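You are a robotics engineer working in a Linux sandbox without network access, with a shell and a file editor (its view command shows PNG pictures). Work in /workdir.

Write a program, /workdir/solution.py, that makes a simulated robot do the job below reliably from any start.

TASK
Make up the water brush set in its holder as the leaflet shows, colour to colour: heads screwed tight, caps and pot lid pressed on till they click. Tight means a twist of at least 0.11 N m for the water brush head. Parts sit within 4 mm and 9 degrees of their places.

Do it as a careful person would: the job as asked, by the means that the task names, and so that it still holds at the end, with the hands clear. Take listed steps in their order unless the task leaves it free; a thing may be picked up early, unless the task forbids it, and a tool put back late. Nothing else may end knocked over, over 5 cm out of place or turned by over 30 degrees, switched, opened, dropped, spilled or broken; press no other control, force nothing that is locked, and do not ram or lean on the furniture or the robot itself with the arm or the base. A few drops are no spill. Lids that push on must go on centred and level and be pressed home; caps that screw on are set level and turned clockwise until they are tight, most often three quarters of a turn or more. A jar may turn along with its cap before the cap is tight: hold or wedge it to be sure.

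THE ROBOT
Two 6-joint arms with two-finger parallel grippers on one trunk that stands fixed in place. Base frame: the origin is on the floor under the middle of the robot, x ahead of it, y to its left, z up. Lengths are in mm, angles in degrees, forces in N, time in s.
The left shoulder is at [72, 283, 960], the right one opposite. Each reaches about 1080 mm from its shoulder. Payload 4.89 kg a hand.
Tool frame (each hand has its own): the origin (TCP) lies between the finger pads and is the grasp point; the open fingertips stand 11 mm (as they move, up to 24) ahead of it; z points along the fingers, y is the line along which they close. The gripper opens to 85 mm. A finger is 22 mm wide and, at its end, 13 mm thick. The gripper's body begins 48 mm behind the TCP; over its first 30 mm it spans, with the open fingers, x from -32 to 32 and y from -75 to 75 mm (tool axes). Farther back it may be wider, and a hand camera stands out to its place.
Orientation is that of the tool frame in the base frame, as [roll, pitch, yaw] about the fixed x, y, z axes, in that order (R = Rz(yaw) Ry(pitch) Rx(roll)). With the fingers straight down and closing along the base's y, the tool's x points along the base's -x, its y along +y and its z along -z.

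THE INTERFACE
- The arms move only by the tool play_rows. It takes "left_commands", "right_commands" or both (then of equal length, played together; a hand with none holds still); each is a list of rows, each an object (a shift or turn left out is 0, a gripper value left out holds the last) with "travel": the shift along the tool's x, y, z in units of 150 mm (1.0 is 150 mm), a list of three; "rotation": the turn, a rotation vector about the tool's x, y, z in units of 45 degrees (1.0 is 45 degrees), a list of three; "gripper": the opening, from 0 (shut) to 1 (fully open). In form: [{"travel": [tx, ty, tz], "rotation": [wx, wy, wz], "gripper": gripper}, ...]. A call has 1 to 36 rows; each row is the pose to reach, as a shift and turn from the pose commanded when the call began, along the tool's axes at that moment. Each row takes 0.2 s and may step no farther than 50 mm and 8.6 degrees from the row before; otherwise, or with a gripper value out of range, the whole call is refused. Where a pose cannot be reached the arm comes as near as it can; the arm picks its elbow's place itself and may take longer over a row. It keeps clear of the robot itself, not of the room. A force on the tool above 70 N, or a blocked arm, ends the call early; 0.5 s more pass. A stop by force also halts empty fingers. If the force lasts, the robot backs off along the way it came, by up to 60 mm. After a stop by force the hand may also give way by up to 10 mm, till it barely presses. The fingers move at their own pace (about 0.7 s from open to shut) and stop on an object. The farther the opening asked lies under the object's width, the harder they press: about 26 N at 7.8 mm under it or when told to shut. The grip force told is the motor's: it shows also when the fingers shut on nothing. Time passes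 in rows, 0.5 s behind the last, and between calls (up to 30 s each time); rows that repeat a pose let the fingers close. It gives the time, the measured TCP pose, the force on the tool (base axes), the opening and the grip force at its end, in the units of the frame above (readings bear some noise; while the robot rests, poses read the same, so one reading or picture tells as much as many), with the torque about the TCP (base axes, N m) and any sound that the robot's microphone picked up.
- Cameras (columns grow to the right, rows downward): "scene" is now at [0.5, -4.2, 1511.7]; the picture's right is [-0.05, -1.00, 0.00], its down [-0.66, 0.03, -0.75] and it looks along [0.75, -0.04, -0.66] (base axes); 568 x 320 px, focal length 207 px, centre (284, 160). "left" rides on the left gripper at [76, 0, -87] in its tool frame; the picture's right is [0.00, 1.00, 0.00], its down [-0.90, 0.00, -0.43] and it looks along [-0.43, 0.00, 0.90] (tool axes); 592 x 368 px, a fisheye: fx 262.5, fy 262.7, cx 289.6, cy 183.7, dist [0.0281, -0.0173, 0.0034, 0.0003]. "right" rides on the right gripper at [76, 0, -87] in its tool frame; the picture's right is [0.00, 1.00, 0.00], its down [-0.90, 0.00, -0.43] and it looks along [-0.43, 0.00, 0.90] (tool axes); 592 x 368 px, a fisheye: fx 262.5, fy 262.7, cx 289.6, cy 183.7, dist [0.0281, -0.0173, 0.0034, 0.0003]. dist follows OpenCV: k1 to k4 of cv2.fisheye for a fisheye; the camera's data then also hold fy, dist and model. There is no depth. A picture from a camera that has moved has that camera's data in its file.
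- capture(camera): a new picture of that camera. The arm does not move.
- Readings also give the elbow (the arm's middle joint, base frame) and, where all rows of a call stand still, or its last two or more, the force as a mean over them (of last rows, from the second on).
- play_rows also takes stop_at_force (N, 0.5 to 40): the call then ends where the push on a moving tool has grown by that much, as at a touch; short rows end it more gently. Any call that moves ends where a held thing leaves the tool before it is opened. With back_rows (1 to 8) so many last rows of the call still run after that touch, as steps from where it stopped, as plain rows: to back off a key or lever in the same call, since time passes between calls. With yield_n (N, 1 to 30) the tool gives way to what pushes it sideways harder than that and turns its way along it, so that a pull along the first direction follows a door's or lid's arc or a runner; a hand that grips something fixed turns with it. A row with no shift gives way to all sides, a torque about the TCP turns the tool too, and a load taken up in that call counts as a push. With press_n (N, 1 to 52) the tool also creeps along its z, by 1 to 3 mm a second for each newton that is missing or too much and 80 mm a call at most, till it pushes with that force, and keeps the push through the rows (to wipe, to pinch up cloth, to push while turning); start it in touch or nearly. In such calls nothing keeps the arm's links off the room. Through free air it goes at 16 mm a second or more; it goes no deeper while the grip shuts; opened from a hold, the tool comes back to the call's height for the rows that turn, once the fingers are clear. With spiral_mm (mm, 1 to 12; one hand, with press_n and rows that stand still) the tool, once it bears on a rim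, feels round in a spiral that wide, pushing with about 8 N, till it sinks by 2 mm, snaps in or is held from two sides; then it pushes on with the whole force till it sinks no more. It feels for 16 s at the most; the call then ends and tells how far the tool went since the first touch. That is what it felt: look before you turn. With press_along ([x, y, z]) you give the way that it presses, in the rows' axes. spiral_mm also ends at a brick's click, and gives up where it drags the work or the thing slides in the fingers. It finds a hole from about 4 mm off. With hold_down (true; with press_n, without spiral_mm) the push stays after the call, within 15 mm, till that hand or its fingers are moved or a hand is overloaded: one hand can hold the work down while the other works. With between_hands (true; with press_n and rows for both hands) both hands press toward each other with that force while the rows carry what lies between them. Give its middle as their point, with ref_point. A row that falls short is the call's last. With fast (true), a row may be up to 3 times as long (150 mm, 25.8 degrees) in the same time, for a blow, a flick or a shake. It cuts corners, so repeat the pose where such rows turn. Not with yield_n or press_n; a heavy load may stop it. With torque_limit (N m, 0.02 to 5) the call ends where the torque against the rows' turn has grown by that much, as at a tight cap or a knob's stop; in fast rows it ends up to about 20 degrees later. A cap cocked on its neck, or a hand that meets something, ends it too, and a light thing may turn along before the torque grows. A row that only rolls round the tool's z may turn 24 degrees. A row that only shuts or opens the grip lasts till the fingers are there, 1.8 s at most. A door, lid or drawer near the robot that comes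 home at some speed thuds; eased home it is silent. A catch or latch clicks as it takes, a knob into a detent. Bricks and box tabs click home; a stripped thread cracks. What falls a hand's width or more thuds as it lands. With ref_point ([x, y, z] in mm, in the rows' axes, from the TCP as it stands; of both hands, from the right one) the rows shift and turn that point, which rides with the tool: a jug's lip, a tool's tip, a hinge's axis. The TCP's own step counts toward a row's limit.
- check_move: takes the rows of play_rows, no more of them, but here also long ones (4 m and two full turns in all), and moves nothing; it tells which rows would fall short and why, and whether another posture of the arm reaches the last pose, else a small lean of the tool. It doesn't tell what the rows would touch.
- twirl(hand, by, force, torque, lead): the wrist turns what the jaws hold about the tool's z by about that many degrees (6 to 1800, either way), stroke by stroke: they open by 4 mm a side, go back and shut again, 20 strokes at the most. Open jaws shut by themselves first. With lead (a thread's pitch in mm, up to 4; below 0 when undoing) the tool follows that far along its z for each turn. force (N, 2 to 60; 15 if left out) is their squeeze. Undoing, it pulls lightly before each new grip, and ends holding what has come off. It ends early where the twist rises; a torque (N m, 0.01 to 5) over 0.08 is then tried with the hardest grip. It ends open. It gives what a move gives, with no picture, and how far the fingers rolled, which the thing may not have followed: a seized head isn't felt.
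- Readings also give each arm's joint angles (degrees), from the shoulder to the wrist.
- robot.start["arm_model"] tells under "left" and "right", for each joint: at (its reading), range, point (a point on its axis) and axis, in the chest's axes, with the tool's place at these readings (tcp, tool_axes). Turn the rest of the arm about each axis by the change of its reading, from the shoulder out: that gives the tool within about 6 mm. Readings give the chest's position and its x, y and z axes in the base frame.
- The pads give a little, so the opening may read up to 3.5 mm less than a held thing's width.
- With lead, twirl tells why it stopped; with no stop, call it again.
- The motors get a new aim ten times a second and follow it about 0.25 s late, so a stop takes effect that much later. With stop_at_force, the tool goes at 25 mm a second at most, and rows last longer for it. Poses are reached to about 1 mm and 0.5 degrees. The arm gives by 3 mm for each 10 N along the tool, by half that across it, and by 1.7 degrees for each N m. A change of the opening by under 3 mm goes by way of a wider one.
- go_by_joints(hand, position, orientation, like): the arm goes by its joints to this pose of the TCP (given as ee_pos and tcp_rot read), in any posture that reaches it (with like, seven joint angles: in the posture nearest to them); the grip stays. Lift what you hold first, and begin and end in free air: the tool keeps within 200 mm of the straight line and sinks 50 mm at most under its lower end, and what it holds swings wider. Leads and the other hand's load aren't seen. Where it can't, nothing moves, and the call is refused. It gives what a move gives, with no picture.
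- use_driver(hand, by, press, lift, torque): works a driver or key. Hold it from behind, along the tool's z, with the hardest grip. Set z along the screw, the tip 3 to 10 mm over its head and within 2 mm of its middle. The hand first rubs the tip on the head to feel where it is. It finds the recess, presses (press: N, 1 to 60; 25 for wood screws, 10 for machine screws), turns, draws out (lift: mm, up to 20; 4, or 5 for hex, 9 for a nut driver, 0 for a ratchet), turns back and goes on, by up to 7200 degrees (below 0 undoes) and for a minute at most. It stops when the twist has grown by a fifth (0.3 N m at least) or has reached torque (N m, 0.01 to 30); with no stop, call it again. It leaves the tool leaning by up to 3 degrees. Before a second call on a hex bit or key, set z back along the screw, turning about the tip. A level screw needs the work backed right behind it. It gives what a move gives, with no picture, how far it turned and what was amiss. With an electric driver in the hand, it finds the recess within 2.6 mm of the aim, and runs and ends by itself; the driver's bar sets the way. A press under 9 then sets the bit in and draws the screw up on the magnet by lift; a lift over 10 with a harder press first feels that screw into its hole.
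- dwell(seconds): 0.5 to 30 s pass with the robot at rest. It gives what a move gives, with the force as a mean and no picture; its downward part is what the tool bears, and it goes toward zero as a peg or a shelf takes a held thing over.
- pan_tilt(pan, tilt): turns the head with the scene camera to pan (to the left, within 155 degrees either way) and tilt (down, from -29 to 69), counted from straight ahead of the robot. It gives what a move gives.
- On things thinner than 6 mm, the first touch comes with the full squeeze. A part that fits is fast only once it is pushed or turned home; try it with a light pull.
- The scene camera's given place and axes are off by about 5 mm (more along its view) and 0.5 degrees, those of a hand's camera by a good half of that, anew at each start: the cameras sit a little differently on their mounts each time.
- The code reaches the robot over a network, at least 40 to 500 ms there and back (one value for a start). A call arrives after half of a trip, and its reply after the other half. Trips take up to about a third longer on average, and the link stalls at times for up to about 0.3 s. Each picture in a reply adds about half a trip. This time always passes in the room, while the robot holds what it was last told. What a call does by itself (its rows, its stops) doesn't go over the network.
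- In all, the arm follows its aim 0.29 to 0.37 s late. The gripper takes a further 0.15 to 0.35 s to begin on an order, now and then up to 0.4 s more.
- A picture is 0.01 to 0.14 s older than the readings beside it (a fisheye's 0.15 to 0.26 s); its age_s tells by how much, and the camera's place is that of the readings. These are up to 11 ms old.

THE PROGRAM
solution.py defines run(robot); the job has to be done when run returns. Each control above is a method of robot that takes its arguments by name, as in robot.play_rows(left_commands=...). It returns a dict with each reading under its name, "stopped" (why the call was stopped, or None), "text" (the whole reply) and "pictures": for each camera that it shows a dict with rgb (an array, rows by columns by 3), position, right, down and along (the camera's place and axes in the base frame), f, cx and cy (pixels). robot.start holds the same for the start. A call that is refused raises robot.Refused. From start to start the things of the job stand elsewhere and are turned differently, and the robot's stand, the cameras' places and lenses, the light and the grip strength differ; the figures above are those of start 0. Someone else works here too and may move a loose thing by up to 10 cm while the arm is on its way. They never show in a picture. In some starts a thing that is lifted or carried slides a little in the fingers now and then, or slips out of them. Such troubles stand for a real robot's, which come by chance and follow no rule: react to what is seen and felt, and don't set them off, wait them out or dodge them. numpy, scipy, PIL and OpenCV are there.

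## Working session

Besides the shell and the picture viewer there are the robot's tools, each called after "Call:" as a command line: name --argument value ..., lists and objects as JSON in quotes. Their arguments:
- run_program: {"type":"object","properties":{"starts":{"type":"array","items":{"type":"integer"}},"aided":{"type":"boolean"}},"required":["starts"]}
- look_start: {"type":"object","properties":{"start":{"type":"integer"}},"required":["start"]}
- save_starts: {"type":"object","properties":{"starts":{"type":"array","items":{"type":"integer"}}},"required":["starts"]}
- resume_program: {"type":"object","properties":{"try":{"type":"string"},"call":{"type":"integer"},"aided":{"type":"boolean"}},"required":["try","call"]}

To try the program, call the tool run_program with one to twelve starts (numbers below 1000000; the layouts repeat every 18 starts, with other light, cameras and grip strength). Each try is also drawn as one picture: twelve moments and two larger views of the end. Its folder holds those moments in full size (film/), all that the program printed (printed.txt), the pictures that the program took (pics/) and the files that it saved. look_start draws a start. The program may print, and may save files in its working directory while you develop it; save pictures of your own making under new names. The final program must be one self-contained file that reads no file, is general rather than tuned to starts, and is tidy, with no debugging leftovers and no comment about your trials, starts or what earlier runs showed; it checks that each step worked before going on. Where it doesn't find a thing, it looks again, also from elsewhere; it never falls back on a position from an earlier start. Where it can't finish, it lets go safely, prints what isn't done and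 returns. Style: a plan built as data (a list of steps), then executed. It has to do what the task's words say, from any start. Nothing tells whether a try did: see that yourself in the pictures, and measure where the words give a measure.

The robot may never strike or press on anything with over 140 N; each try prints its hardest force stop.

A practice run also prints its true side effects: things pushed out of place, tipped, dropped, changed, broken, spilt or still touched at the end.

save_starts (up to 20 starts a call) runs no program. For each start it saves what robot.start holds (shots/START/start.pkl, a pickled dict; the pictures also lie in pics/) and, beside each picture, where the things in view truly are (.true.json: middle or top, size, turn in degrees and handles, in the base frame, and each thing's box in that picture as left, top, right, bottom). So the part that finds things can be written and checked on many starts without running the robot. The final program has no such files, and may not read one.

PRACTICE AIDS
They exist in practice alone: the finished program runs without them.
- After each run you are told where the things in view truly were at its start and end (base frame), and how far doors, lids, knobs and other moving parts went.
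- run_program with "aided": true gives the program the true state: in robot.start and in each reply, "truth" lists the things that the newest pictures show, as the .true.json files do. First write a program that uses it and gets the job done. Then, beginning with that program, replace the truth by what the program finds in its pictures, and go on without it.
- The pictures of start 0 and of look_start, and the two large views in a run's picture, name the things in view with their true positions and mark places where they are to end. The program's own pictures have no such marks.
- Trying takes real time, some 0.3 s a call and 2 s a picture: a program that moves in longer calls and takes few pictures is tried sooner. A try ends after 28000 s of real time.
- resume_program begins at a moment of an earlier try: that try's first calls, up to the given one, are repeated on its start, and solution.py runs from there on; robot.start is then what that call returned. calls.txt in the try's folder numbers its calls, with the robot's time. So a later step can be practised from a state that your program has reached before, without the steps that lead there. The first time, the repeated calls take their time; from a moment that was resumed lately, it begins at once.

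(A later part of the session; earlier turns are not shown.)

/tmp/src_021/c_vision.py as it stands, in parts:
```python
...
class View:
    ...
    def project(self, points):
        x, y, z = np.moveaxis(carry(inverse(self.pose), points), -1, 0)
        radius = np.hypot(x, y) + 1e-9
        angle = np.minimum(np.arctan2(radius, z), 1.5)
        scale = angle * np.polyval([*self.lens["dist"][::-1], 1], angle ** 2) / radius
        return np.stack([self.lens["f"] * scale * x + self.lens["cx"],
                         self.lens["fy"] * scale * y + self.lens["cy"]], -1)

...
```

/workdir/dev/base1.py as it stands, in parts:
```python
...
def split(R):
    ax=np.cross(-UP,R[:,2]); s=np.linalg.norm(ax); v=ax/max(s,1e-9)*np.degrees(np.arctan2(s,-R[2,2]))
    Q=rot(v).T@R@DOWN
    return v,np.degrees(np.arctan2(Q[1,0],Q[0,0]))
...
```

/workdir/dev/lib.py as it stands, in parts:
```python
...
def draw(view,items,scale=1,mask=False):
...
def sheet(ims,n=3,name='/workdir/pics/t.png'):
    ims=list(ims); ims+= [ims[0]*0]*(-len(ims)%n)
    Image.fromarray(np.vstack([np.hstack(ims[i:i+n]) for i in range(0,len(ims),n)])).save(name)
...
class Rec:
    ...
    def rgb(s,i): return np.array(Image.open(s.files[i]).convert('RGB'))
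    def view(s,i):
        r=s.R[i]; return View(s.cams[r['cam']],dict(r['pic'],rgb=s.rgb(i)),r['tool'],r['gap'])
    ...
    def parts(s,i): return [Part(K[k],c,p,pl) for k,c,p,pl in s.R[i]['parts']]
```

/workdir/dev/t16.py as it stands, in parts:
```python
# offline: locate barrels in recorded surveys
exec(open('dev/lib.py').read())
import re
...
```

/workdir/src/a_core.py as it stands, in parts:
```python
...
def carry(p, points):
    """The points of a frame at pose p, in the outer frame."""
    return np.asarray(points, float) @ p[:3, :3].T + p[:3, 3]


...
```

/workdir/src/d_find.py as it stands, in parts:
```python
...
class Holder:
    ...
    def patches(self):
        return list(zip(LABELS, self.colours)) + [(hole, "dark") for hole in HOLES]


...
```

Call:
run_program --starts '[0,11,16,9,12,5]' --aided true

```text
start 0: the program ran to its end; ended at 3852 s after 1260 calls; force stops 0; side effects: none; picture: runs/025_start0/film.png
truly, at the start (base frame, mm): water brush barrel middle [785.0, 82.0, 746.0], turned -86.0 degrees; water brush barrel middle [764.0, 39.0, 746.0], turned -90.0 degrees; water brush barrel middle [744.0, 125.0, 746.0], turned -85.0 degrees; water pot middle [748.0, -245.0, 761.0], turned 0.0 degrees; water brush head middle [796.0, -96.0, 771.0], turned -117.0 degrees; water brush cap middle [703.0, 83.0, 760.0], turned -149.0 degrees; water brush head middle [761.0, -139.0, 763.0], turned -145.0 degrees; water brush cap middle [825.0, 137.0, 760.0], turned -136.0 degrees; water brush head middle [821.0, 189.0, 762.0], turned 118.0 degrees; water brush cap middle [837.0, 36.0, 760.0], turned 121.0 degrees; water pot lid middle [846.0, -197.0, 746.0], turned -129.0 degrees; thin brush middle [812.0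, 349.0, 755.0], turned -90.0 degrees; thick brush middle [812.0, 376.0, 757.0], turned -90.0 degrees; thin brush middle [812.0, 320.0, 755.0], turned -90.0 degrees; thick brush middle [812.0, 289.0, 757.0], turned -90.0 degrees; notched board middle [797.0, 305.0, 748.0], turned -90.0 degrees
truly, at the end (base frame, mm): water brush barrel middle [891.0, 25.0, 791.0], turned -90.0 degrees; water brush barrel middle [891.0, -20.0, 791.0], turned -90.0 degrees; water brush barrel middle [891.0, -65.0, 791.0], turned 90.0 degrees; water pot middle [748.0, -245.0, 761.0], turned 0.0 degrees; water brush head middle [796.0, -96.0, 771.0], turned -117.0 degrees; water brush cap middle [703.0, 83.0, 760.0], turned -149.0 degrees; water brush head middle [761.0, -139.0, 763.0], turned -145.0 degrees; water brush cap middle [822.0, 159.0, 748.0], turned 54.0 degrees; water brush head middle [821.0, 189.0, 762.0], turned 118.0 degrees; water brush cap middle [837.0, 36.0, 760.0], turned 121.0 degrees; water pot lid middle [846.0, -197.0, 746.0], turned -129.0 degrees; brass knob middle [722.0, 485.0, 750.0], turned -90.0 degrees; thick brush middle [812.0, 376.0, 757.0], turned -90.0 degrees; thin brush middle [812.0, 349.0, 755.0], turned -90.0 degrees; thin brush middle [812.0, 320.0, 755.0], turned -90.0 degrees; notched board middle [797.0, 305.0, 748.0], turned -90.0 degrees
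Setback: dropped on purpose.
Setback: dropped on purpose.
Setback: dropped on purpose.
Setback: there is no way to take the red barrel.
Setback: there is no way to take the red barrel.
Setback: there is no way to take the red barrel.
Setback: there is no way to take the red barrel.
Setback: there is no way to take the red barrel.
Not done: green head, blue head, red head, green cap, blue cap, red cap, white pot, yellow lid.

start 11: the program ran to its end; ended at 997 s after 349 calls; force stops 0; side effects: none; picture: runs/025_start11/film.png
truly, at the start (base frame, mm): water brush barrel middle [812.0, 188.0, 746.0], turned -89.0 degrees; water brush barrel middle [733.0, 124.0, 746.0], turned -108.0 degrees; water brush barrel middle [698.0, 201.0, 746.0], turned -112.0 degrees; water pot middle [694.0, -124.0, 761.0], turned -54.0 degrees; water brush head middle [728.0, -223.0, 763.0], turned -60.0 degrees; water brush cap middle [682.0, -183.0, 760.0], turned -159.0 degrees; water brush head middle [763.0, -143.0, 763.0], turned 143.0 degrees; water brush cap middle [772.0, -77.0, 760.0], turned -151.0 degrees; water brush head middle [651.0, 279.0, 762.0], turned 78.0 degrees; water brush cap middle [652.0, 42.0, 760.0], turned -158.0 degrees; water pot lid middle [811.0, -204.0, 746.0], turned 90.0 degrees; thin brush middle [762.0, 283.0, 755.0], turned -90.0 degrees; thick brush middle [762.0, 310.0, 757.0], turned -90.0 degrees; thick brush middle [762.0, 339.0, 757.0], turned -90.0 degrees; thin brush middle [762.0, 370.0, 755.0], turned -90.0 degrees; notched board middle [747.0, 355.0, 748.0], turned -90.0 degrees
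truly, at the end (base frame, mm): water brush barrel middle [841.0, 75.0, 791.0], turned 90.0 degrees; water brush barrel middle [841.0, 30.0, 791.0], turned 90.0 degrees; water brush barrel middle [841.0, -15.0, 791.0], turned -90.0 degrees; water pot middle [694.0, -124.0, 761.0], turned -54.0 degrees; water brush head middle [728.0, -223.0, 763.0], turned -60.0 degrees; water brush cap middle [682.0, -183.0, 760.0], turned -159.0 degrees; water brush head middle [763.0, -143.0, 763.0], turned 143.0 degrees; water brush cap middle [772.0, -77.0, 760.0], turned -151.0 degrees; water brush head middle [651.0, 279.0, 762.0], turned 78.0 degrees; water brush cap middle [679.0, 137.0, 748.0], turned 149.0 degrees; water pot lid middle [811.0, -204.0, 746.0], turned 90.0 degrees; brass knob middle [672.0, 535.0, 750.0], turned -90.0 degrees; thick brush middle [762.0, 426.0, 757.0], turned -90.0 degrees; thin brush middle [762.0, 399.0, 755.0], turned -90.0 degrees; thin brush middle [762.0, 370.0, 755.0], turned -90.0 degrees; thick brush middle [762.0, 339.0, 757.0], turned -90.0 degrees
Setback: dropped on purpose.
Setback: dropped on purpose.
Setback: dropped on purpose.
Setback: the left arm stopped in row 9 (left hand): the held thing left the tool; the commanded pose is now the measured one.
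Not done: green head, blue head, red head, green cap, blue cap, red cap, white pot, yellow lid.

start 16: the program ran to its end; ended at 1075 s after 284 calls; force stops 0; side effects: none; picture: runs/025_start16/film.png
truly, at the start (base frame, mm): water brush barrel middle [749.0, 190.0, 746.0], turned -81.0 degrees; water brush barrel middle [696.0, 122.0, 746.0], turned -89.0 degrees; water brush barrel middle [730.0, 247.0, 746.0], turned -72.0 degrees; water pot middle [696.0, -70.0, 761.0], turned -97.0 degrees; water brush head middle [646.0, -46.0, 763.0], turned 159.0 degrees; water brush cap middle [626.0, 68.0, 760.0], turned 22.0 degrees; water brush head middle [776.0, 28.0, 763.0], turned 35.0 degrees; water brush cap middle [733.0, -146.0, 760.0], turned 106.0 degrees; water brush head middle [776.0, -29.0, 762.0], turned -97.0 degrees; water brush cap middle [657.0, -139.0, 760.0], turned 19.0 degrees; water pot lid middle [785.0, -146.0, 746.0], turned -90.0 degrees; thin brush middle [762.0, 333.0, 755.0], turned -90.0 degrees; thick brush middle [762.0, 360.0, 757.0], turned -90.0 degrees; thick brush middle [762.0, 389.0, 757.0], turned -90.0 degrees; notched board middle [747.0, 405.0, 748.0], turned -90.0 degrees; thin brush middle [762.0, 420.0, 755.0], turned -90.0 degrees
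truly, at the end (base frame, mm): water brush barrel middle [749.0, 190.0, 746.0], turned -81.0 degrees; water brush barrel middle [780.0, 85.0, 748.0], turned -107.0 degrees; water brush barrel middle [730.0, 247.0, 746.0], turned -72.0 degrees; water pot middle [696.0, -70.0, 761.0], turned -97.0 degrees; water brush head middle [646.0, -46.0, 763.0], turned 159.0 degrees; water brush cap middle [626.0, 68.0, 760.0], turned 22.0 degrees; water brush head middle [776.0, 28.0, 763.0], turned 35.0 degrees; water brush cap middle [733.0, -146.0, 760.0], turned 106.0 degrees; water brush head middle [776.0, -29.0, 762.0], turned -97.0 degrees; water brush cap middle [657.0, -139.0, 760.0], turned 19.0 degrees; water pot lid middle [785.0, -146.0, 746.0], turned -90.0 degrees; thick brush middle [762.0, 389.0, 757.0], turned -90.0 degrees; thin brush middle [762.0, 420.0, 755.0], turned -90.0 degrees; thin brush middle [762.0, 449.0, 755.0], turned -90.0 degrees; notched board middle [747.0, 405.0, 748.0], turned -90.0 degrees; thick brush middle [762.0, 476.0, 757.0], turned -90.0 degrees
Setback: dropped on purpose.
Setback: the green head is no longer where it was.
Setback: the green head is no longer where it was.
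Setback: the green head is no longer where it was.
Setback: the green head is no longer where it was.
Setback: the green head is no longer where it was.
Setback: the green head is no longer where it was.
Setback: the green head is no longer where it was.
Setback: the green head is no longer where it was.
Not done: green barrel, blue barrel, red barrel, green head, blue head, red head, green cap, blue cap, red cap, white pot, yellow lid.

start 9: the program ran to its end; ended at 953 s after 287 calls; force stops 0; side effects: none; picture: runs/025_start9/film.png
truly, at the start (base frame, mm): water brush barrel middle [733.0, 78.0, 746.0], turned -91.0 degrees; water brush barrel middle [732.0, 34.0, 746.0], turned -88.0 degrees; water brush barrel middle [863.0, 107.0, 746.0], turned -96.0 degrees; water pot middle [718.0, -198.0, 761.0], turned 104.0 degrees; water brush head middle [857.0, -275.0, 763.0], turned -177.0 degrees; water brush cap middle [733.0, 110.0, 748.0], turned -148.0 degrees; water brush head middle [741.0, 168.0, 763.0], turned 59.0 degrees; water brush cap middle [780.0, -210.0, 760.0], turned -125.0 degrees; water brush head middle [831.0, -145.0, 762.0], turned -102.0 degrees; water brush cap middle [694.0, -21.0, 748.0], turned 88.0 degrees; water pot lid middle [834.0, -208.0, 746.0], turned -70.0 degrees; thin brush middle [812.0, 233.0, 755.0], turned -90.0 degrees; thick brush middle [812.0, 260.0, 757.0], turned -90.0 degrees; thick brush middle [812.0, 289.0, 757.0], turned -90.0 degrees; peg board middle [752.0, -64.0, 747.0], turned -95.0 degrees; notched board middle [797.0, 305.0, 748.0], turned -90.0 degrees
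truly, at the end (base frame, mm): water brush barrel middle [891.0, 26.0, 791.0], turned -90.0 degrees; water brush barrel middle [891.0, -21.0, 791.0], turned -90.0 degrees; water brush barrel middle [891.0, -64.0, 791.0], turned -90.0 degrees; water pot middle [718.0, -198.0, 761.0], turned 104.0 degrees; water brush head middle [857.0, -275.0, 763.0], turned -177.0 degrees; water brush cap middle [693.0, 104.0, 748.0], turned 53.0 degrees; water brush head middle [739.0, 168.0, 763.0], turned 58.0 degrees; water brush cap middle [780.0, -210.0, 760.0], turned -125.0 degrees; water brush head middle [831.0, -145.0, 762.0], turned -102.0 degrees; water brush cap middle [694.0, -21.0, 748.0], turned 88.0 degrees; water pot lid middle [834.0, -208.0, 746.0], turned -70.0 degrees; brass knob middle [722.0, 485.0, 750.0], turned -90.0 degrees; thick brush middle [812.0, 376.0, 757.0], turned -90.0 degrees; thin brush middle [812.0, 349.0, 755.0], turned -90.0 degrees; thin brush middle [812.0, 320.0, 755.0], turned -90.0 degrees; notched board middle [797.0, 305.0, 748.0], turned -90.0 degrees
Setback: dropped on purpose.
Setback: dropped on purpose.
Setback: dropped on purpose.
Not done: green head, blue head, red head, green cap, blue cap, red cap, white pot, yellow lid.

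start 12: the program ran to its end; ended at 4157 s after 1262 calls; force stops 0; side effects: none; picture: runs/025_start12/film.png
truly, at the start (base frame, mm): water brush barrel middle [710.0, 144.0, 746.0], turned -87.0 degrees; water brush barrel middle [737.0, 87.0, 746.0], turned -90.0 degrees; water brush barrel middle [703.0, 211.0, 746.0], turned -114.0 degrees; water pot middle [705.0, -122.0, 761.0], turned -179.0 degrees; water brush head middle [673.0, 85.0, 747.0], turned 9.0 degrees; water brush cap middle [669.0, -13.0, 768.0], turned 101.0 degrees; water brush head middle [801.0, 162.0, 763.0], turned -123.0 degrees; water brush cap middle [678.0, 171.0, 760.0], turned -92.0 degrees; water brush head middle [769.0, 208.0, 762.0], turned 174.0 degrees; water brush cap middle [835.0, -176.0, 760.0], turned 15.0 degrees; water pot lid middle [734.0, -201.0, 746.0], turned 24.0 degrees; peg board middle [681.0, -13.0, 747.0], turned -79.0 degrees; brass knob middle [672.0, 535.0, 750.0], turned -90.0 degrees; thin brush middle [762.0, 370.0, 755.0], turned -90.0 degrees; thick brush middle [762.0, 339.0, 757.0], turned -90.0 degrees; thin brush middle [762.0, 399.0, 755.0], turned -90.0 degrees
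truly, at the end (base frame, mm): water brush barrel middle [840.0, 75.0, 791.0], turned -90.0 degrees; water brush barrel middle [841.0, 30.0, 791.0], turned -90.0 degrees; water brush barrel middle [840.0, -16.0, 791.0], turned 90.0 degrees; water pot middle [705.0, -122.0, 761.0], turned -179.0 degrees; water brush head middle [673.0, 85.0, 747.0], turned 9.0 degrees; water brush cap middle [669.0, -13.0, 768.0], turned 101.0 degrees; water brush head middle [801.0, 162.0, 763.0], turned -123.0 degrees; water brush cap middle [678.0, 171.0, 760.0], turned -92.0 degrees; water brush head middle [769.0, 208.0, 762.0], turned 174.0 degrees; water brush cap middle [835.0, -176.0, 760.0], turned 15.0 degrees; water pot lid middle [734.0, -201.0, 746.0], turned 24.0 degrees; brass knob middle [672.0, 535.0, 750.0], turned -90.0 degrees; thick brush middle [762.0, 426.0, 757.0], turned -90.0 degrees; thin brush middle [762.0, 399.0, 755.0], turned -90.0 degrees; thin brush middle [762.0, 370.0, 755.0], turned -90.0 degrees; thick brush middle [762.0, 339.0, 757.0], turned -90.0 degrees
Setback: dropped on purpose.
Setback: the green barrel is no longer where it was.
Setback: the green barrel is no longer where it was.
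Setback: the green barrel is not in the fingers.
Setback: dropped on purpose.
Setback: dropped on purpose.
Setback: there is no way to take the red barrel.
Setback: there is no way to take the red barrel.
Setback: there is no way to take the red barrel.
Setback: there is no way to take the red barrel.
Not done: green head, blue head, red head, green cap, blue cap, red cap, white pot, yellow lid.

start 5: the program ran to its end; ended at 1141 s after 363 calls; force stops 0; side effects: none; picture: runs/025_start5/film.png
truly, at the start (base frame, mm): water brush barrel middle [687.0, 50.0, 746.0], turned -94.0 degrees; water brush barrel middle [750.0, -12.0, 746.0], turned -91.0 degrees; water brush barrel middle [808.0, 112.0, 746.0], turned -89.0 degrees; water pot middle [682.0, -264.0, 761.0], turned 162.0 degrees; water brush head middle [765.0, -57.0, 763.0], turned -29.0 degrees; water brush cap middle [663.0, -24.0, 760.0], turned 10.0 degrees; water brush head middle [787.0, -302.0, 763.0], turned -13.0 degrees; water brush cap middle [642.0, -203.0, 760.0], turned 98.0 degrees; water brush head middle [738.0, 99.0, 762.0], turned 86.0 degrees; water brush cap middle [693.0, 109.0, 760.0], turned 54.0 degrees; water pot lid middle [840.0, -289.0, 746.0], turned 90.0 degrees; peg board middle [712.0, -115.0, 747.0], turned -90.0 degrees; thick brush middle [762.0, 210.0, 757.0], turned -90.0 degrees; thick brush middle [762.0, 239.0, 757.0], turned -90.0 degrees; thin brush middle [762.0, 183.0, 755.0], turned -90.0 degrees; notched board middle [747.0, 255.0, 748.0], turned -90.0 degrees
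truly, at the end (base frame, mm): water brush barrel middle [841.0, -25.0, 791.0], turned 90.0 degrees; water brush barrel middle [841.0, -70.0, 791.0], turned 90.0 degrees; water brush barrel middle [841.0, -115.0, 791.0], turned -91.0 degrees; water pot middle [682.0, -264.0, 761.0], turned 162.0 degrees; water brush head middle [742.0, -27.0, 747.0], turned 165.0 degrees; water brush cap middle [663.0, -24.0, 760.0], turned 10.0 degrees; water brush head middle [787.0, -302.0, 763.0], turned -13.0 degrees; water brush cap middle [642.0, -203.0, 760.0], turned 98.0 degrees; water brush head middle [738.0, 100.0, 762.0], turned 86.0 degrees; water brush cap middle [693.0, 109.0, 760.0], turned 54.0 degrees; water pot lid middle [840.0, -289.0, 746.0], turned 90.0 degrees; brass knob middle [672.0, 435.0, 750.0], turned -90.0 degrees; spacer sleeve middle [732.0, 545.0, 760.0], turned -90.0 degrees; thick brush middle [762.0, 326.0, 757.0], turned -90.0 degrees; thin brush middle [762.0, 299.0, 755.0], turned -90.0 degrees; thin brush middle [762.0, 270.0, 755.0], turned -90.0 degrees
Setback: dropped on purpose.
Setback: the blue barrel is not in the fingers.
Setback: dropped on purpose.
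Setback: dropped on purpose.
Not done: green head, blue head, red head, green cap, blue cap, red cap, white pot, yellow lid.
```

```bash
cd /workdir; cat dev/brief.py; python dev/brief.py '025_start0' 'SETBACK|DROPP|found . *\w+ barrel|shift|put down|DONE|blocked|fetch' | cut -c1-220 | head -120
```

```text
import sys,re,glob
pat=sys.argv[1]; keys=sys.argv[2] if len(sys.argv)>2 else 'SETBACK|poke|twist|in hand 1'
for f in sorted(glob.glob(f'/workdir/runs/{pat}/log.txt')):
    print('=====',f.split('/')[-2])
    for l in open(f):
        if re.search(keys,l): print(l.rstrip()[:170])
===== 025_start0
[63 #12] found blue barrel [780.8  82.  745.9] 0.99 <off [-0.2  0.3 -0.1] tilt 90/90 z [740.0, 752.0]>
[63 #12] found green barrel [760.2  39.4 745.9] 0.9 <off [ 0.2  0.3 -0.1] tilt 90/90 z [740.0, 752.0]>
[63 #12] found red barrel [740.4 124.7 745.9] 0.94 <off [ 0.4  0.1 -0.1] tilt 90/90 z [740.0, 752.0]>
[63 #12] fetch green barrel -inf None None
[63 #12] shift green barrel right skew 0 margin 7.5 9.0 from [760.2  39.4 745.9] to [750.4 163.3 745.9] -15
[122 #13] put down green barrel height -0.35
[126 #13] fetch green barrel 9.0 right -14
[141 #14] DROPPING green barrel row 15 of 28 foot [847.9  10.5 813.4] tilt 44
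[143 #14] SETBACK dropped on purpose
[205 #25] found blue barrel [780.8  81.9 745.9] 1.01 <off [-0.2  0.2 -0.1] tilt 90/90 z [740.0, 752.0]>
[205 #25] found green barrel [858.3 145.2 745.9] 0.88 <off [ 0.1  0.7 -0.1] tilt 90/90 z [740.0, 752.0]>
[205 #25] found red barrel [740.3 124.7 745.9] 0.94 <off [ 0.3  0.  -0.1] tilt 90/90 z [740.0, 752.0]>
[205 #25] fetch green barrel -50.0 left -117
[205 #25] shift green barrel left skew 0 margin 9.0 5.0 from [858.3 145.2 745.9] to [720.3  28.3 745.9] 0
[263 #26] put down green barrel height 0.18
[266 #26] fetch green barrel 9.0 left 0
[299 #29] DONE green barrel
[299 #29] fetch blue barrel -inf None None
[299 #29] shift blue barrel left skew 0 margin 9.0 9.0 from [780.8  81.9 745.9] to [780.3  73.3 745.9] 60
[331 #30] put down blue barrel height 0.15
[335 #30] fetch blue barrel 9.0 left 60
[351 #31] DROPPING blue barrel row 6 of 26 foot [817.8 102.8 837.9] tilt 75
[352 #31] SETBACK dropped on purpose
[418 #42] found blue barrel [722.3  65.9 745.9] 0.74 <off [-0.8  0.1 -0.1] tilt 90/90 z [740.0, 752.0]>
[418 #42] found red barrel [740.4 124.6 745.9] 0.93 <off [ 0.4 -0.1 -0.1] tilt 90/90 z [740.0, 752.0]>
[418 #42] fetch blue barrel 9.0 left 74
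[473 #45] DONE blue barrel
[473 #45] fetch red barrel -inf None None
[473 #45] shift red barrel left skew 0 margin 9.0 9.0 from [740.4 124.6 745.9] to [735.4 133.3 745.9] -75
[502 #46] put down red barrel height -0.55
[506 #46] fetch red barrel 9.0 left -75
[523 #47] DROPPING red barrel row 10 of 26 foot [803.4   1.  820. ] tilt 57
[524 #47] SETBACK dropped on purpose
[589 #58] found red barrel [790.6 107.2 748.4] 0.73 <off [-0.  -0.2  0.4] tilt 90/90 z [740.0, 757.0]>
[589 #58] fetch red barrel -inf None None
[589 #58] shift red barrel left skew 0 margin 9.0 9.0 from [790.6 107.2 748.4] to [795.4 103.2 745.9] -45
[638 #59] put down red barrel height 2.59
[707 #70] found red barrel [800.  104.6 748.4] 0.73 <off [0.2 0.5 0.4] tilt 90/90 z [740.0, 757.0]>
[707 #70] fetch red barrel -inf None None
[707 #70] shift red barrel left skew 0 margin 9.0 9.0 from [800.  104.6 748.4] to [795.4 103.2 745.9] -45
[753 #71] put down red barrel height 2.39
[823 #82] found red barrel [799.2 107.4 748.4] 0.72 <off [-0.7  0.2  0.4] tilt 90/90 z [740.0, 757.0]>
[823 #82] fetch red barrel -inf None None
[823 #82] shift red barrel left skew 0 margin 9.0 9.0 from [799.2 107.4 748.4] to [795.4 103.2 745.9] -45
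[877 #83] put down red barrel height 2.39
[946 #94] found red barrel [799.1 106.1 748.4] 0.72 <off [-0.8 -0.1  0.4] tilt 90/90 z [740.0, 757.0]>
[946 #94] fetch red barrel -inf None None
[946 #94] shift red barrel left skew 0 margin 9.0 9.0 from [799.1 106.1 748.4] to [795.4 103.2 745.9] -45
[986 #95] put down red barrel height 2.49
[1054 #106] found red barrel [800.  106.5 748.4] 0.72 <off [-0.8  0.3  0.4] tilt 90/90 z [740.0, 757.0]>
[1054 #106] fetch red barrel -inf None None
[1054 #106] SETBACK there is no way to take the red barrel
[1126 #117] found red barrel [800.1 106.3 748.4] 0.71 <off [-0.7  0.1  0.4] tilt 90/90 z [740.0, 757.0]>
[1126 #117] fetch red barrel -inf None None
[1126 #117] shift red barrel left skew 0 margin 9.0 9.0 from [800.1 106.3 748.4] to [795.4 103.2 745.9] -45
[1166 #118] put down red barrel height 2.49
[1235 #129] found red barrel [800.3 105.6 748.4] 0.73 <off [-0.5  0.4  0.4] tilt 90/90 z [740.0, 757.0]>
[1235 #129] fetch red barrel -inf None None
[1235 #129] shift red barrel left skew 0 margin 9.0 9.0 from [800.3 105.6 748.4] to [795.4 103.2 745.9] -45
[1286 #130] put down red barrel height 2.39
[1355 #141] found red barrel [800.2 106.  748.4] 0.72 <off [-0.7 -0.1  0.4] tilt 90/90 z [740.0, 757.0]>
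[1355 #141] fetch red barrel -inf None None
[1355 #141] shift red barrel left skew 0 margin 9.0 9.0 from [800.2 106.  748.4] to [795.4 103.2 745.9] -45
[1403 #142] put down red barrel height 2.39
[1472 #153] found red barrel [799.6 104.7 748.4] 0.73 <off [-0.3  0.5  0.4] tilt 90/90 z [740.0, 757.0]>
[1472 #153] fetch red barrel -inf None None
[1472 #153] shift red barrel left skew 0 margin 9.0 9.0 from [799.6 104.7 748.4] to [795.4 103.2 745.9] -45
[1523 #154] put down red barrel height 2.49
[1592 #165] found red barrel [798.7 106.1 748.4] 0.72 <off [-0.2 -0.   0.4] tilt 90/90 z [740.0, 757.0]>
[1592 #165] fetch red barrel -inf None None
[1592 #165] SETBACK there is no way to take the red barrel
[1672 #176] found red barrel [798.7 106.  748.4] 0.72 <off [-0.2 -0.2  0.4] tilt 90/90 z [740.0, 757.0]>
[1672 #176] fetch red barrel -inf None None
[1672 #176] shift red barrel left skew 0 margin 9.0 9.0 from [798.7 106.  748.4] to [795.4 103.2 745.9] -45
[1718 #177] put down red barrel height 2.49
[1788 #188] found red barrel [798.8 104.6 748.4] 0.75 <off [-0.   0.4  0.4] tilt 90/90 z [740.0, 757.0]>
[1788 #188] fetch red barrel -inf None None
[1788 #188] shift red barrel left skew 0 margin 9.0 9.0 from [798.8 104.6 748.4] to [795.4 103.2 745.9] -45
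[1839 #189] put down red barrel height 2.29
[1908 #200] found red barrel [799.7 105.7 748.4] 0.72 <off [-0.1  0.5  0.4] tilt 90/90 z [740.0, 757.0]>
[1908 #200] fetch red barrel -inf None None
[1908 #200] shift red barrel left skew 0 margin 9.0 9.0 from [799.7 105.7 748.4] to [795.4 103.2 745.9] -45
[1950 #201] put down red barrel height 2.39
[2018 #212] found red barrel [799.2 106.4 748.4] 0.73 <off [-0.6  0.3  0.4] tilt 90/90 z [740.0, 757.0]>
[2018 #212] fetch red barrel -inf None None
[2018 #212] shift red barrel left skew 0 margin 9.0 9.0 from [799.2 106.4 748.4] to [795.4 103.2 745.9] -45
[2059 #213] put down red barrel height 2.49
[2128 #224] found red barrel [799.8 106.4 748.4] 0.74 <off [-0.   0.2  0.4] tilt 90/90 z [740.0, 757.0]>
[2128 #224] fetch red barrel -inf None None
[2128 #224] SETBACK there is no way to take the red barrel
[2205 #235] found red barrel [799.8 106.3 748.4] 0.74 <off [-0.   0.2  0.4] tilt 90/90 z [740.0, 757.0]>
[2205 #235] fetch red barrel -inf None None
[2205 #235] shift red barrel left skew 0 margin 9.0 9.0 from [799.8 106.3 748.4] to [795.4 103.2 745.9] -45
[2244 #236] put down red barrel height 2.69
[2312 #247] found red barrel [800.1 105.8 748.4] 0.73 <off [-0.7  0.6  0.4] tilt 90/90 z [740.0, 757.0]>
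[2312 #247] fetch red barrel -inf None None
[2312 #247] shift red barrel left skew 0 margin 9.0 9.0 from [800.1 105.8 748.4] to [795.4 103.2 745.9] -45
[2351 #248] put down red barrel height 2.69
[2419 #259] found red barrel [799.7 106.8 748.4] 0.74 <off [-0.2 -0.4  0.4] tilt 90/90 z [740.0, 757.0]>
[2419 #259] fetch red barrel -inf None None
[2419 #259] shift red barrel left skew 0 margin 9.0 9.0 from [799.7 106.8 748.4] to [795.4 103.2 745.9] -45
[2456 #260] put down red barrel height 2.69
[2524 #271] found red barrel [800.6 106.2 748.4] 0.7 <off [-0.3 -0.   0.4] tilt 90/90 z [740.0, 757.0]>
[2524 #271] fetch red barrel -inf None None
[2524 #271] shift red barrel left skew 0 margin 9.0 9.0 from [800.6 106.2 748.4] to [795.4 103.2 745.9] -45
[2568 #272] put down red barrel height 2.39
[2636 #283] found red barrel [798.7 103.8 748.4] 0.73 <off [-0.1 -0.3  0.4] tilt 90/90 z [740.0, 757.0]>
[2636 #283] fetch red barrel -inf None None
[2636 #283] SETBACK there is no way to take the red barrel
[2712 #294] found red barrel [798.8 103.9 748.4] 0.73 <off [-0.  -0.2  0.4] tilt 90/90 z [740.0, 757.0]>
[2712 #294] fetch red barrel -inf None None
[2712 #294] shift red barrel left skew 0 margin 9.0 9.0 from [798.8 103.9 748.4] to [795.4 103.2 745.9] -45
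[2759 #295] put down red barrel height 2.49
[2827 #306] found red barrel [799.3 105.9 748.4] 0.73 <off [-0.5 -0.2  0.4] tilt 90/90 z [740.0, 757.0]>
[2827 #306] fetch red barrel -inf None None
[2827 #306] shift red barrel left skew 0 margin 9.0 9.0 from [799.3 105.9 748.4] to [795.4 103.2 745.9] -45
[2867 #307] put down red barrel height 2.29
[2936 #318] found red barrel [799.1 104.8 748.4] 0.73 <off [-0.7  0.6  0.4] tilt 90/90 z [740.0, 757.0]>
[2936 #318] fetch red barrel -inf None None
```

```bash
cd /workdir && python dev/brief.py '025_start16' 'SETBACK|DROPP|found . *(\w+ barrel|green)|found green|shift|put down|DONE|blocked|fetch|hover' | cut -c1-220 | head -60
```

```text
===== 025_start16
[68 #12] found blue barrel [745.1 189.1 745.9] 0.88 <off [ 0.1 -0.3 -0.1] tilt 90/90 z [740.0, 752.0]>
[68 #12] found green barrel [691.9 122.1 745.9] 0.77 <off [-0.1  0.2 -0.1] tilt 90/90 z [740.0, 752.0]>
[68 #12] found red barrel [726.6 245.4 745.9] 0.84 <off [ 0.4 -0.3 -0.1] tilt 90/90 z [740.0, 752.0]>
[68 #12] found green cap [ 732.9 -145.8  760.4] 0.85 <off [-0.1  0.2  0.4] tilt 0/0 z [740.0, 781.0]>
[68 #12] found green head [775.8  27.9 747.4] 0.72 <off [-0.2 -0.1  0.4] tilt 0/0 z [740.0, 787.0]>
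[68 #12] fetch green barrel -inf None None
[68 #12] shift green barrel left skew 0 margin 9.0 9.0 from [691.9 122.1 745.9] to [718.  138.9 745.9] 0
[104 #13] hover green barrel left match 0.92 moved [ 0.9  0.1 -0. ] before <off [-0.1  0.2 -0.1] tilt 90/90 z [740.0, 752.0]> after <off [ 0.7  0.  -0.1] tilt 90/90 z [74
[130 #13] put down green barrel height -0.64
[134 #13] fetch green barrel 9.0 left 0
[137 #14] hover green barrel left match 0.92 moved [ 1.1  0.1 -0. ] before <off [-1.3  0.3 -0.1] tilt 90/90 z [740.0, 752.0]> after <off [-0.2  0.2 -0.1] tilt 90/90 z [74
[151 #14] DROPPING green barrel row 12 of 29 foot [799.4 149.  827. ] tilt 60
[153 #14] SETBACK dropped on purpose
[224 #25] found blue barrel [745.1 189.3 745.9] 0.89 <off [ 0.1 -0.1 -0.1] tilt 90/90 z [740.0, 752.0]>
[224 #25] found green barrel [780.9  88.4 748.4] 0.7 <off [-0.8 -0.2  0.4] tilt 90/90 z [740.0, 757.0]>
[224 #25] found red barrel [726.5 245.6 745.9] 0.84 <off [ 0.3 -0.1 -0.1] tilt 90/90 z [740.0, 752.0]>
[224 #25] found green cap [ 732.8 -145.8  760.4] 0.85 <off [-0.2  0.2  0.4] tilt 0/0 z [740.0, 781.0]>
[224 #25] found green head [776.   27.9 747.4] 0.74 <off [ 0.  -0.1  0.4] tilt 0/0 z [740.0, 787.0]>
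[224 #25] fetch green barrel -inf None None
[224 #25] shift green head right skew 0 margin 3.0 9.0 from [776.   27.9 747.4] to [762.8 -71.2 747.4] -180
[266 #26] hover green head right match 0.33 moved [-1.8  0.1  0. ] before <off [ 0.  -0.1  0.4] tilt 0/0 z [740.0, 787.0]> after <off [-1.8 -0.   0.4] tilt 0/0 z [740.0, 
[266 #26] SETBACK the green head is no longer where it was
[332 #37] found blue barrel [745.1 189.3 745.9] 0.93 <off [ 0.1 -0.1 -0.1] tilt 90/90 z [740.0, 752.0]>
[332 #37] found green barrel [780.8  88.3 748.4] 0.71 <off [-0.8 -0.3  0.4] tilt 90/90 z [740.0, 757.0]>
[332 #37] found red barrel [726.6 245.7 745.9] 0.84 <off [ 0.4 -0.1 -0.1] tilt 90/90 z [740.0, 752.0]>
[332 #37] found green cap [ 732.8 -145.6  760.4] 0.86 <off [-0.2  0.4  0.4] tilt 0/0 z [740.0, 781.0]>
[332 #37] found green head [776.   27.8 747.4] 0.72 <off [ 0.  -0.2  0.4] tilt 0/0 z [740.0, 787.0]>
[332 #37] fetch green barrel -inf None None
[332 #37] shift green head right skew 0 margin 3.0 9.0 from [776.   27.8 747.4] to [762.8 -71.2 747.4] -180
[372 #38] hover green head right match 0.29 moved [-1.9  0.4  0. ] before <off [ 0.  -0.2  0.4] tilt 0/0 z [740.0, 787.0]> after <off [-1.9  0.2  0.4] tilt 0/0 z [740.0, 
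[372 #38] SETBACK the green head is no longer where it was
[438 #49] found blue barrel [745.1 189.2 745.9] 0.91 <off [ 0.  -0.1 -0.1] tilt 90/90 z [740.0, 752.0]>
[438 #49] found green barrel [780.7  88.4 748.4] 0.7 <off [-0.9 -0.2  0.4] tilt 90/90 z [740.0, 757.0]>
[438 #49] found red barrel [726.4 245.6 745.9] 0.83 <off [ 0.2 -0.1 -0.1] tilt 90/90 z [740.0, 752.0]>
[438 #49] found green cap [ 732.9 -145.8  760.4] 0.86 <off [-0.1  0.2  0.4] tilt 0/0 z [740.0, 781.0]>
[438 #49] found green head [775.9  27.9 747.4] 0.73 <off [-0.1 -0.1  0.4] tilt 0/0 z [740.0, 787.0]>
[438 #49] fetch green barrel -inf None None
[438 #49] shift green head right skew 0 margin 3.0 9.0 from [775.9  27.9 747.4] to [762.8 -71.2 747.4] -180
[480 #50] hover green head right match 0.33 moved [-1.   0.1  0. ] before <off [-0.1 -0.1  0.4] tilt 0/0 z [740.0, 787.0]> after <off [-1.1  0.   0.4] tilt 0/0 z [740.0, 
[480 #50] SETBACK the green head is no longer where it was
[546 #61] found blue barrel [745.2 189.2 745.9] 0.95 <off [ 0.1 -0.2 -0.1] tilt 90/90 z [740.0, 752.0]>
[546 #61] found green barrel [780.9  88.3 748.4] 0.69 <off [-0.7 -0.4  0.4] tilt 90/90 z [740.0, 757.0]>
[546 #61] found red barrel [726.7 245.6 745.9] 0.86 <off [ 0.5 -0.1 -0.1] tilt 90/90 z [740.0, 752.0]>
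[546 #61] found green cap [ 732.9 -145.7  760.4] 0.87 <off [-0.1  0.3  0.4] tilt 0/0 z [740.0, 781.0]>
[546 #61] found green head [776.   27.9 747.4] 0.71 <off [ 0.  -0.1  0.4] tilt 0/0 z [740.0, 787.0]>
[546 #61] fetch green barrel -inf None None
[546 #61] shift green head right skew 0 margin 3.0 9.0 from [776.   27.9 747.4] to [762.8 -71.2 747.4] -180
[582 #62] hover green head right match 0.3 moved [-1.   0.2  0. ] before <off [ 0.  -0.1  0.4] tilt 0/0 z [740.0, 787.0]> after <off [-1.   0.1  0.4] tilt 0/0 z [740.0, 7
[582 #62] SETBACK the green head is no longer where it was
[648 #73] found blue barrel [745.2 189.3 745.9] 0.94 <off [ 0.1 -0.1 -0.1] tilt 90/90 z [740.0, 752.0]>
[648 #73] found green barrel [780.9  88.2 748.4] 0.68 <off [-0.7 -0.5  0.4] tilt 90/90 z [740.0, 757.0]>
[648 #73] found red barrel [726.5 245.6 745.9] 0.85 <off [ 0.3 -0.1 -0.1] tilt 90/90 z [740.0, 752.0]>
[648 #73] found green cap [ 733.  -145.8  760.4] 0.84 <off [0.  0.2 0.4] tilt 0/0 z [740.0, 781.0]>
[648 #73] found green head [776.1  27.9 747.4] 0.71 <off [ 0.1 -0.1  0.4] tilt 0/0 z [740.0, 787.0]>
[648 #73] fetch green barrel -inf None None
[648 #73] shift green head right skew 0 margin 3.0 9.0 from [776.1  27.9 747.4] to [762.8 -71.2 747.4] -180
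[683 #74] hover green head right match 0.3 moved [-2.   0.4  0. ] before <off [ 0.1 -0.1  0.4] tilt 0/0 z [740.0, 787.0]> after <off [-1.9  0.3  0.4] tilt 0/0 z [740.0, 7
[683 #74] SETBACK the green head is no longer where it was
[748 #85] found blue barrel [745.1 189.2 745.9] 0.9 <off [ 0.  -0.2 -0.1] tilt 90/90 z [740.0, 752.0]>
```

```bash
cd /workdir && python dev/brief.py '025_start12' 'SETBACK|DROPP|found green barrel|shift|put down|DONE|blocked|hover|gripped' | cut -c1-200 | head -36;  python dev/brief.py '025_start5' 'SETBACK|DROPP|found \w+ barrel|shift|put down|DONE|blocked|hover|gripped' | cut -c1-200 | head -50; python dev/brief.py '025_start11' 'SETBACK|DROPP|found \w+ barrel|shift|put down|DONE|blocked|gripped' | cut -c1-200 | head -50; python dev/brief.py '025_start0' 'gripped red' | head -4
```

```text
===== 025_start12
[71 #12] found green barrel [733.3  87.5 746.1] 0.93 <off [0.3 0.4 0.1] tilt 90/90 z [740.0, 752.0]>
[71 #12] shift green barrel left skew 0 margin 9.0 9.0 from [733.3  87.5 746.1] to [745.8  98.8 746.1] 15
[106 #13] hover green barrel left match 0.92 moved [ 0.3 -0.1 -0. ] before <off [0.3 0.4 0.1] tilt 90/90 z [740.0, 752.0]> after <off [0.7 0.4 0.1] tilt 90/90 z [740.0, 7
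[113 #13] gripped green barrel left 16.9 35.2
[128 #13] put down green barrel height -0.47
[136 #14] hover green barrel left match 0.91 moved [ 1.   0.2 -0. ] before <off [-1.1 -0.3  0.1] tilt 90/90 z [740.0, 752.0]> after <off [-0.1  0.1  0.1] tilt 90/90 z [74
[146 #14] gripped green barrel left 17.2 35.6
[155 #14] DROPPING green barrel row 21 of 28 foot [829.8  51.6 801.9] tilt 13
[156 #14] SETBACK dropped on purpose
[229 #25] found green barrel [831.8   9.4 784.6] 0.66 <off [-0.4 -0.2  0.6] tilt 90/90 z [776.0, 793.0]>
[229 #25] shift green barrel left skew 0 margin 9.0 9.0 from [831.8   9.4 784.6] to [ 655.8 -141.2  746.1] -60
[265 #26] hover green barrel left match 0.75 moved [-0.2 -0.2 -0. ] before <off [-0.4 -0.2  0.6] tilt 90/90 z [776.0, 793.0]> after <off [-0.4 -0.3  0.6] tilt 90/90 z [77
[274 #26] gripped green barrel left 11.8 35.3
[290 #26] put down green barrel height 2.27
[367 #37] found green barrel [ 660.6 -138.2  748.6] 0.52 <off [-0.5  0.3  0.6] tilt 90/90 z [740.0, 757.0]>
[367 #37] shift green barrel right skew 0 margin 9.0 9.0 from [ 660.6 -138.2  748.6] to [ 655.8 -141.2  746.1] -60
[407 #38] hover green barrel right match 0.4 moved [-0.6  0.9 -0. ] before <off [-0.5  0.3  0.6] tilt 90/90 z [740.0, 757.0]> after <off [-1.   1.2  0.6] tilt 90/90 z [74
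[407 #38] SETBACK the green barrel is no longer where it was
[474 #49] found green barrel [ 660.5 -138.1  748.6] 0.53 <off [-0.5  0.3  0.6] tilt 90/90 z [740.0, 757.0]>
[474 #49] shift green barrel right skew 0 margin 9.0 9.0 from [ 660.5 -138.1  748.6] to [ 655.8 -141.2  746.1] -60
[515 #50] hover green barrel right match 0.41 moved [-1.4  1.  -0. ] before <off [-0.5  0.3  0.6] tilt 90/90 z [740.0, 757.0]> after <off [-1.6  1.5  0.6] tilt 90/90 z [7
[526 #50] gripped green barrel right 11.9 36.3
[537 #50] put down green barrel height 2.64
[609 #61] found green barrel [ 661.1 -139.5  748.6] 0.5 <off [-0.   0.9  0.6] tilt 90/90 z [740.0, 757.0]>
[609 #61] shift green barrel right skew 0 margin 9.0 9.0 from [ 661.1 -139.5  748.6] to [ 655.8 -141.2  746.1] -60
[648 #62] hover green barrel right match 0.38 moved [-1.2  0.8 -0. ] before <off [-0.   0.9  0.6] tilt 90/90 z [740.0, 757.0]> after <off [-1.1  1.8  0.6] tilt 90/90 z [7
[648 #62] SETBACK the green barrel is no longer where it was
[715 #73] found green barrel [ 661.1 -139.5  748.6] 0.52 <off [0.1 0.9 0.6] tilt 90/90 z [740.0, 757.0]>
[715 #73] shift green barrel right skew 0 margin 9.0 9.0 from [ 661.1 -139.5  748.6] to [ 655.8 -141.2  746.1] -60
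[752 #74] hover green barrel right match 0.42 moved [-1.1  0.4 -0. ] before <off [0.1 0.9 0.6] tilt 90/90 z [740.0, 757.0]> after <off [-0.7  1.5  0.6] tilt 90/90 z [740.
[764 #74] gripped green barrel right 0.0 29.0
[764 #74] SETBACK the green barrel is not in the fingers
[834 #85] found green barrel [ 616.5 -190.5  746.1] 0.9 <off [ 0.3 -0.2  0.1] tilt 90/90 z [740.0, 752.0]>
[834 #85] shift green barrel right skew 0 margin 9.0 9.0 from [ 616.5 -190.5  746.1] to [ 655.8 -186.2  746.1] -45
[873 #86] hover green barrel right match 0.83 moved [-0.4 -0.8 -0. ] before <off [ 0.3 -0.2  0.1] tilt 90/90 z [740.0, 752.0]> after <off [-0.2 -0.8  0.1] tilt 90/90 z [7
===== 025_start5
[72 #12] found blue barrel [683.1  50.  746.4] 0.94 <off [ 0.1 -0.3  0.4] tilt 90/90 z [740.0, 752.0]>
[72 #12] found green barrel [746.8 -11.8 746.4] 0.93 <off [0.8 0.1 0.4] tilt 90/90 z [740.0, 752.0]>
[72 #12] found red barrel [804.3 112.  746.4] 0.76 <off [0.3 0.1 0.4] tilt 90/90 z [740.0, 752.0]>
[72 #12] shift green barrel right skew 0 margin 9.0 5.0 from [746.8 -11.8 746.4] to [ 749.9 -229.   746.4] -45
[113 #13] hover green barrel right match 0.77 moved [-0.3  0.  -0. ] before <off [0.8 0.1 0.4] tilt 90/90 z [740.0, 752.0]> after <off [0.4 0.1 0.4] tilt 90/90 z [740.0, 
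[124 #13] gripped green barrel right 16.7 40.4
[138 #13] put down green barrel height -0.44
[146 #14] hover green barrel right match 0.85 moved [ 0.5 -0.2 -0. ] before <off [-0.3  0.7  0.4] tilt 90/90 z [740.0, 752.0]> after <off [0.2 0.5 0.4] tilt 90/90 z [740.
[156 #14] gripped green barrel right 16.7 40.0
[161 #14] DROPPING green barrel row 6 of 27 foot [ 788.4 -224.6  840.8] tilt 77
[163 #14] SETBACK dropped on purpose
[234 #25] found blue barrel [683.3  49.8 746.4] 0.97 <off [ 0.3 -0.5  0.4] tilt 90/90 z [740.0, 752.0]>
[234 #25] found green barrel [ 734.6 -222.2  746.4] 0.84 <off [ 0.1 -0.3  0.4] tilt 90/90 z [740.0, 752.0]>
[234 #25] found red barrel [804.5 111.9 746.4] 0.82 <off [ 0.5 -0.1  0.4] tilt 90/90 z [740.0, 752.0]>
[234 #25] shift green barrel right skew 0 margin 9.0 9.0 from [ 734.6 -222.2  746.4] to [ 749.9 -244.   746.4] -60
[277 #26] hover green barrel right match 0.81 moved [ 0.3  0.5 -0. ] before <off [ 0.1 -0.3  0.4] tilt 90/90 z [740.0, 752.0]> after <off [0.4 0.1 0.4] tilt 90/90 z [740.
[288 #26] gripped green barrel right 17.2 40.2
[300 #26] put down green barrel height -0.69
[308 #27] hover green barrel right match 0.84 moved [ 0.2  0.4 -0. ] before <off [0.3 0.3 0.4] tilt 90/90 z [740.0, 752.0]> after <off [0.3 0.5 0.4] tilt 90/90 z [740.0, 
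[319 #27] gripped green barrel right 17.2 39.7
[349 #29] DONE green barrel
[349 #29] shift blue barrel left skew 0 margin 9.0 9.0 from [683.3  49.8 746.4] to [690.   41.  746.4] 0
[368 #30] hover blue barrel left match 0.86 moved [-0.3  0.1 -0. ] before <off [ 0.3 -0.5  0.4] tilt 90/90 z [740.0, 752.0]> after <off [-0.1 -0.5  0.4] tilt 90/90 z [740
[375 #30] gripped blue barrel left 0.0 29.7
[375 #30] SETBACK the blue barrel is not in the fingers
[448 #41] found blue barrel [738.2  20.6 746.4] 1.0 <off [0.1 0.2 0.4] tilt 90/90 z [740.0, 752.0]>
[448 #41] found red barrel [804.2 112.1 746.4] 0.75 <off [0.2 0.1 0.4] tilt 90/90 z [740.0, 752.0]>
[448 #41] shift blue barrel left skew 0 margin 9.0 9.0 from [738.2  20.6 746.4] to [765.   26.  746.4] 30
[478 #42] hover blue barrel left match 0.91 moved [ 0.7 -0.2 -0. ] before <off [0.1 0.2 0.4] tilt 90/90 z [740.0, 752.0]> after <off [ 0.8 -0.   0.4] tilt 90/90 z [740.0,
[488 #42] gripped blue barrel left 16.7 40.2
[502 #42] put down blue barrel height 0.78
[510 #43] hover blue barrel left match 0.89 moved [ 0.6  0.8 -0. ] before <off [-1.2 -0.6  0.4] tilt 90/90 z [740.0, 752.0]> after <off [-0.6  0.1  0.4] tilt 90/90 z [740
[520 #43] gripped blue barrel left 17.2 39.4
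[525 #43] DROPPING blue barrel row 6 of 28 foot [808.4  52.5 843.5] tilt 79
[527 #43] SETBACK dropped on purpose
[602 #54] found blue barrel [729.9  80.7 746.4] 0.95 <off [-0.1  0.3  0.4] tilt 90/90 z [740.0, 752.0]>
[602 #54] found red barrel [804.7 112.  746.4] 0.81 <off [0.7 0.  0.4] tilt 90/90 z [740.0, 752.0]>
[602 #54] shift red barrel left skew 0 margin 9.0 9.0 from [804.7 112.  746.4] to [660.   26.  746.4] -45
[635 #55] hover red barrel left match 0.93 moved [ 0.5 -0.3 -0. ] before <off [0.7 0.  0.4] tilt 90/90 z [740.0, 752.0]> after <off [ 1.2 -0.3  0.4] tilt 90/90 z [740.0, 
[645 #55] gripped red barrel left 17.0 39.1
[658 #55] put down red barrel height 0.58
[662 #55] shift blue barrel left skew 0 margin 9.0 9.0 from [729.9  80.7 746.4] to [750.   71.  746.4] 30
[680 #56] hover blue barrel left match 0.88 moved [-2.9 -0.3 -0. ] before <off [-0.1  0.3  0.4] tilt 90/90 z [740.0, 752.0]> after <off [-2.9  0.2  0.4] tilt 90/90 z [740
[691 #56] gripped blue barrel left 16.8 40.6
[702 #56] put down blue barrel height -0.72
[710 #57] hover blue barrel left match 0.87 moved [ 2.3  1.6 -0. ] before <off [-2.7 -1.5  0.4] tilt 90/90 z [740.0, 752.0]> after <off [-0.4  0.2  0.4] tilt 90/90 z [740
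[718 #57] gripped blue barrel left 16.5 40.1
[749 #59] DONE blue barrel
[756 #60] hover red barrel left match 0.92 moved [ 0.4 -0.6 -0. ] before <off [-0.9  1.3  0.4] tilt 90/90 z [740.0, 752.0]> after <off [-0.4  0.8  0.4] tilt 90/90 z [740.
===== 025_start11
[62 #12] found blue barrel [808.2 188.1 745.9] 1.01 <off [ 0.2  0.2 -0.1] tilt 90/90 z [740.0, 752.0]>
[62 #12] found green barrel [729.2 124.7 745.9] 0.98 <off [-0.  -0.5 -0.1] tilt 90/90 z [740.0, 752.0]>
[62 #12] found red barrel [694.2 202.7 745.9] 0.9 <off [-0.1  0.2 -0.1] tilt 90/90 z [740.0, 752.0]>
[62 #12] shift green barrel left skew 0 margin 9.0 9.0 from [729.2 124.7 745.9] to [728.  124.5 745.9] -120
[104 #13] gripped green barrel left 17.1 37.5
[114 #13] put down green barrel height -0.06
[127 #14] gripped green barrel left 16.6 37.5
[134 #14] DROPPING green barrel row 16 of 23 foot [816.9  33.3 798.2] tilt 13
[135 #14] SETBACK dropped on purpose
[199 #25] found blue barrel [808.2 188.9 745.9] 0.94 <off [ 0.2 -0.  -0.1] tilt 90/90 z [740.0, 752.0]>
[199 #25] found green barrel [782.1 154.5 745.9] 0.84 <off [ 0.1 -0.4 -0.1] tilt 90/90 z [740.0, 752.0]>
[199 #25] found red barrel [694.  202.8 745.9] 0.87 <off [-0.3  0.3 -0.1] tilt 90/90 z [740.0, 752.0]>
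[199 #25] shift green barrel left skew 0 margin 6.5 9.0 from [782.1 154.5 745.9] to [743.  124.5 745.9] -105
[241 #26] gripped green barrel left 16.6 37.7
[252 #26] put down green barrel height -0.14
[266 #27] gripped green barrel left 16.8 37.6
[289 #29] DONE green barrel
[289 #29] shift blue barrel left skew 0 margin 9.0 9.0 from [808.2 188.9 745.9] to [803.  184.5 745.9] -90
[308 #30] gripped blue barrel left 17.0 37.5
[319 #30] put down blue barrel height 0.64
[334 #31] gripped blue barrel left 17.3 37.4
[340 #31] DROPPING blue barrel row 16 of 25 foot [803.2 109.6 830.3] tilt 70
[341 #31] SETBACK dropped on purpose
[405 #42] found blue barrel [805.6 152.5 745.9] 0.92 <off [-0.7 -0.2 -0.1] tilt 90/90 z [740.0, 752.0]>
[405 #42] found red barrel [694.1 202.7 745.9] 0.9 <off [-0.2  0.2 -0.1] tilt 90/90 z [740.0, 752.0]>
[444 #43] gripped blue barrel left 17.2 37.6
[470 #45] DONE blue barrel
[470 #45] shift red barrel left skew 0 margin 9.0 9.0 from [694.1 202.7 745.9] to [698.  199.5 745.9] 15
[488 #46] gripped red barrel left 16.7 37.6
[501 #46] put down red barrel height -0.66
[514 #47] gripped red barrel left 17.0 38.4
[522 #47] DROPPING red barrel row 20 of 32 foot [804.4  72.8 844.7] tilt 34
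[524 #47] SETBACK dropped on purpose
[588 #58] found red barrel [713.3  64.9 748.4] 0.72 <off [ 0.3 -0.3  0.4] tilt 90/90 z [740.0, 757.0]>
[588 #58] shift red cap left skew 0 margin 9.0 9.0 from [652.2  42.  760.4] to [668.  124.5 760.4] -180
[627 #59] gripped red cap left 15.5 38.1
[637 #59] SETBACK the left arm stopped in row 9 (left hand): the held thing left the tool; the commanded pose is now the measured one
[703 #70] found red barrel [713.3  64.9 748.4] 0.75 <off [ 0.3 -0.3  0.4] tilt 90/90 z [740.0, 757.0]>
[703 #70] shift red barrel left skew -20 margin 6.0 9.0 from [713.3  64.9 748.4] to [728.  124.5 745.9] -105
[736 #71] gripped red barrel left 12.5 37.1
[749 #71] put down red barrel height 2.28
[815 #82] found red barrel [717.1 126.4 745.9] 0.81 <off [-0.3  0.4 -0.1] tilt 90/90 z [740.0, 752.0]>
[815 #82] shift red barrel left skew 0 margin 9.0 9.0 from [717.1 126.4 745.9] to [728.  124.5 745.9] -120
[856 #83] gripped red barrel left 16.8 37.6
[865 #83] put down red barrel height -0.36
[880 #84] gripped red barrel left 16.7 37.9
[915 #86] DONE red barrel
===== 025_start0
[491 #46] gripped red barrel left 16.7 26.1
[517 #47] gripped red barrel left 16.6 26.0
[628 #59] gripped red barrel left 12.2 25.6
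```

```bash
cd /workdir && cat > dev/t17.py <<'E'
exec(open('dev/lib.py').read())
ims=[]
for a in sys.argv[1:]:
    run,i,kind,col=a.split(':'); r=Rec(run); i=int(i)-1
    v=r.view(i); p=next(p for p in r.parts(i) if p.kind.name==kind and p.colour==col)
    im=draw(v,[carry(p.pose,pts) for pts,_ in p.patches(p.pose)],2)
    c=(np.array(v.rgb.shape[1::-1])-v.project(p.middle))*2; x,y=np.clip(c-200,0,(im.shape[1]-400,im.shape[0]-400)).astype(int)
    ims.append(np.ascontiguousarray(im[y:y+400,x:x+400]))
sheet(ims,3)
E
python dev/t17.py 025_start16:26:head:green 025_start16:38:head:green
```

```text
(no output)
```

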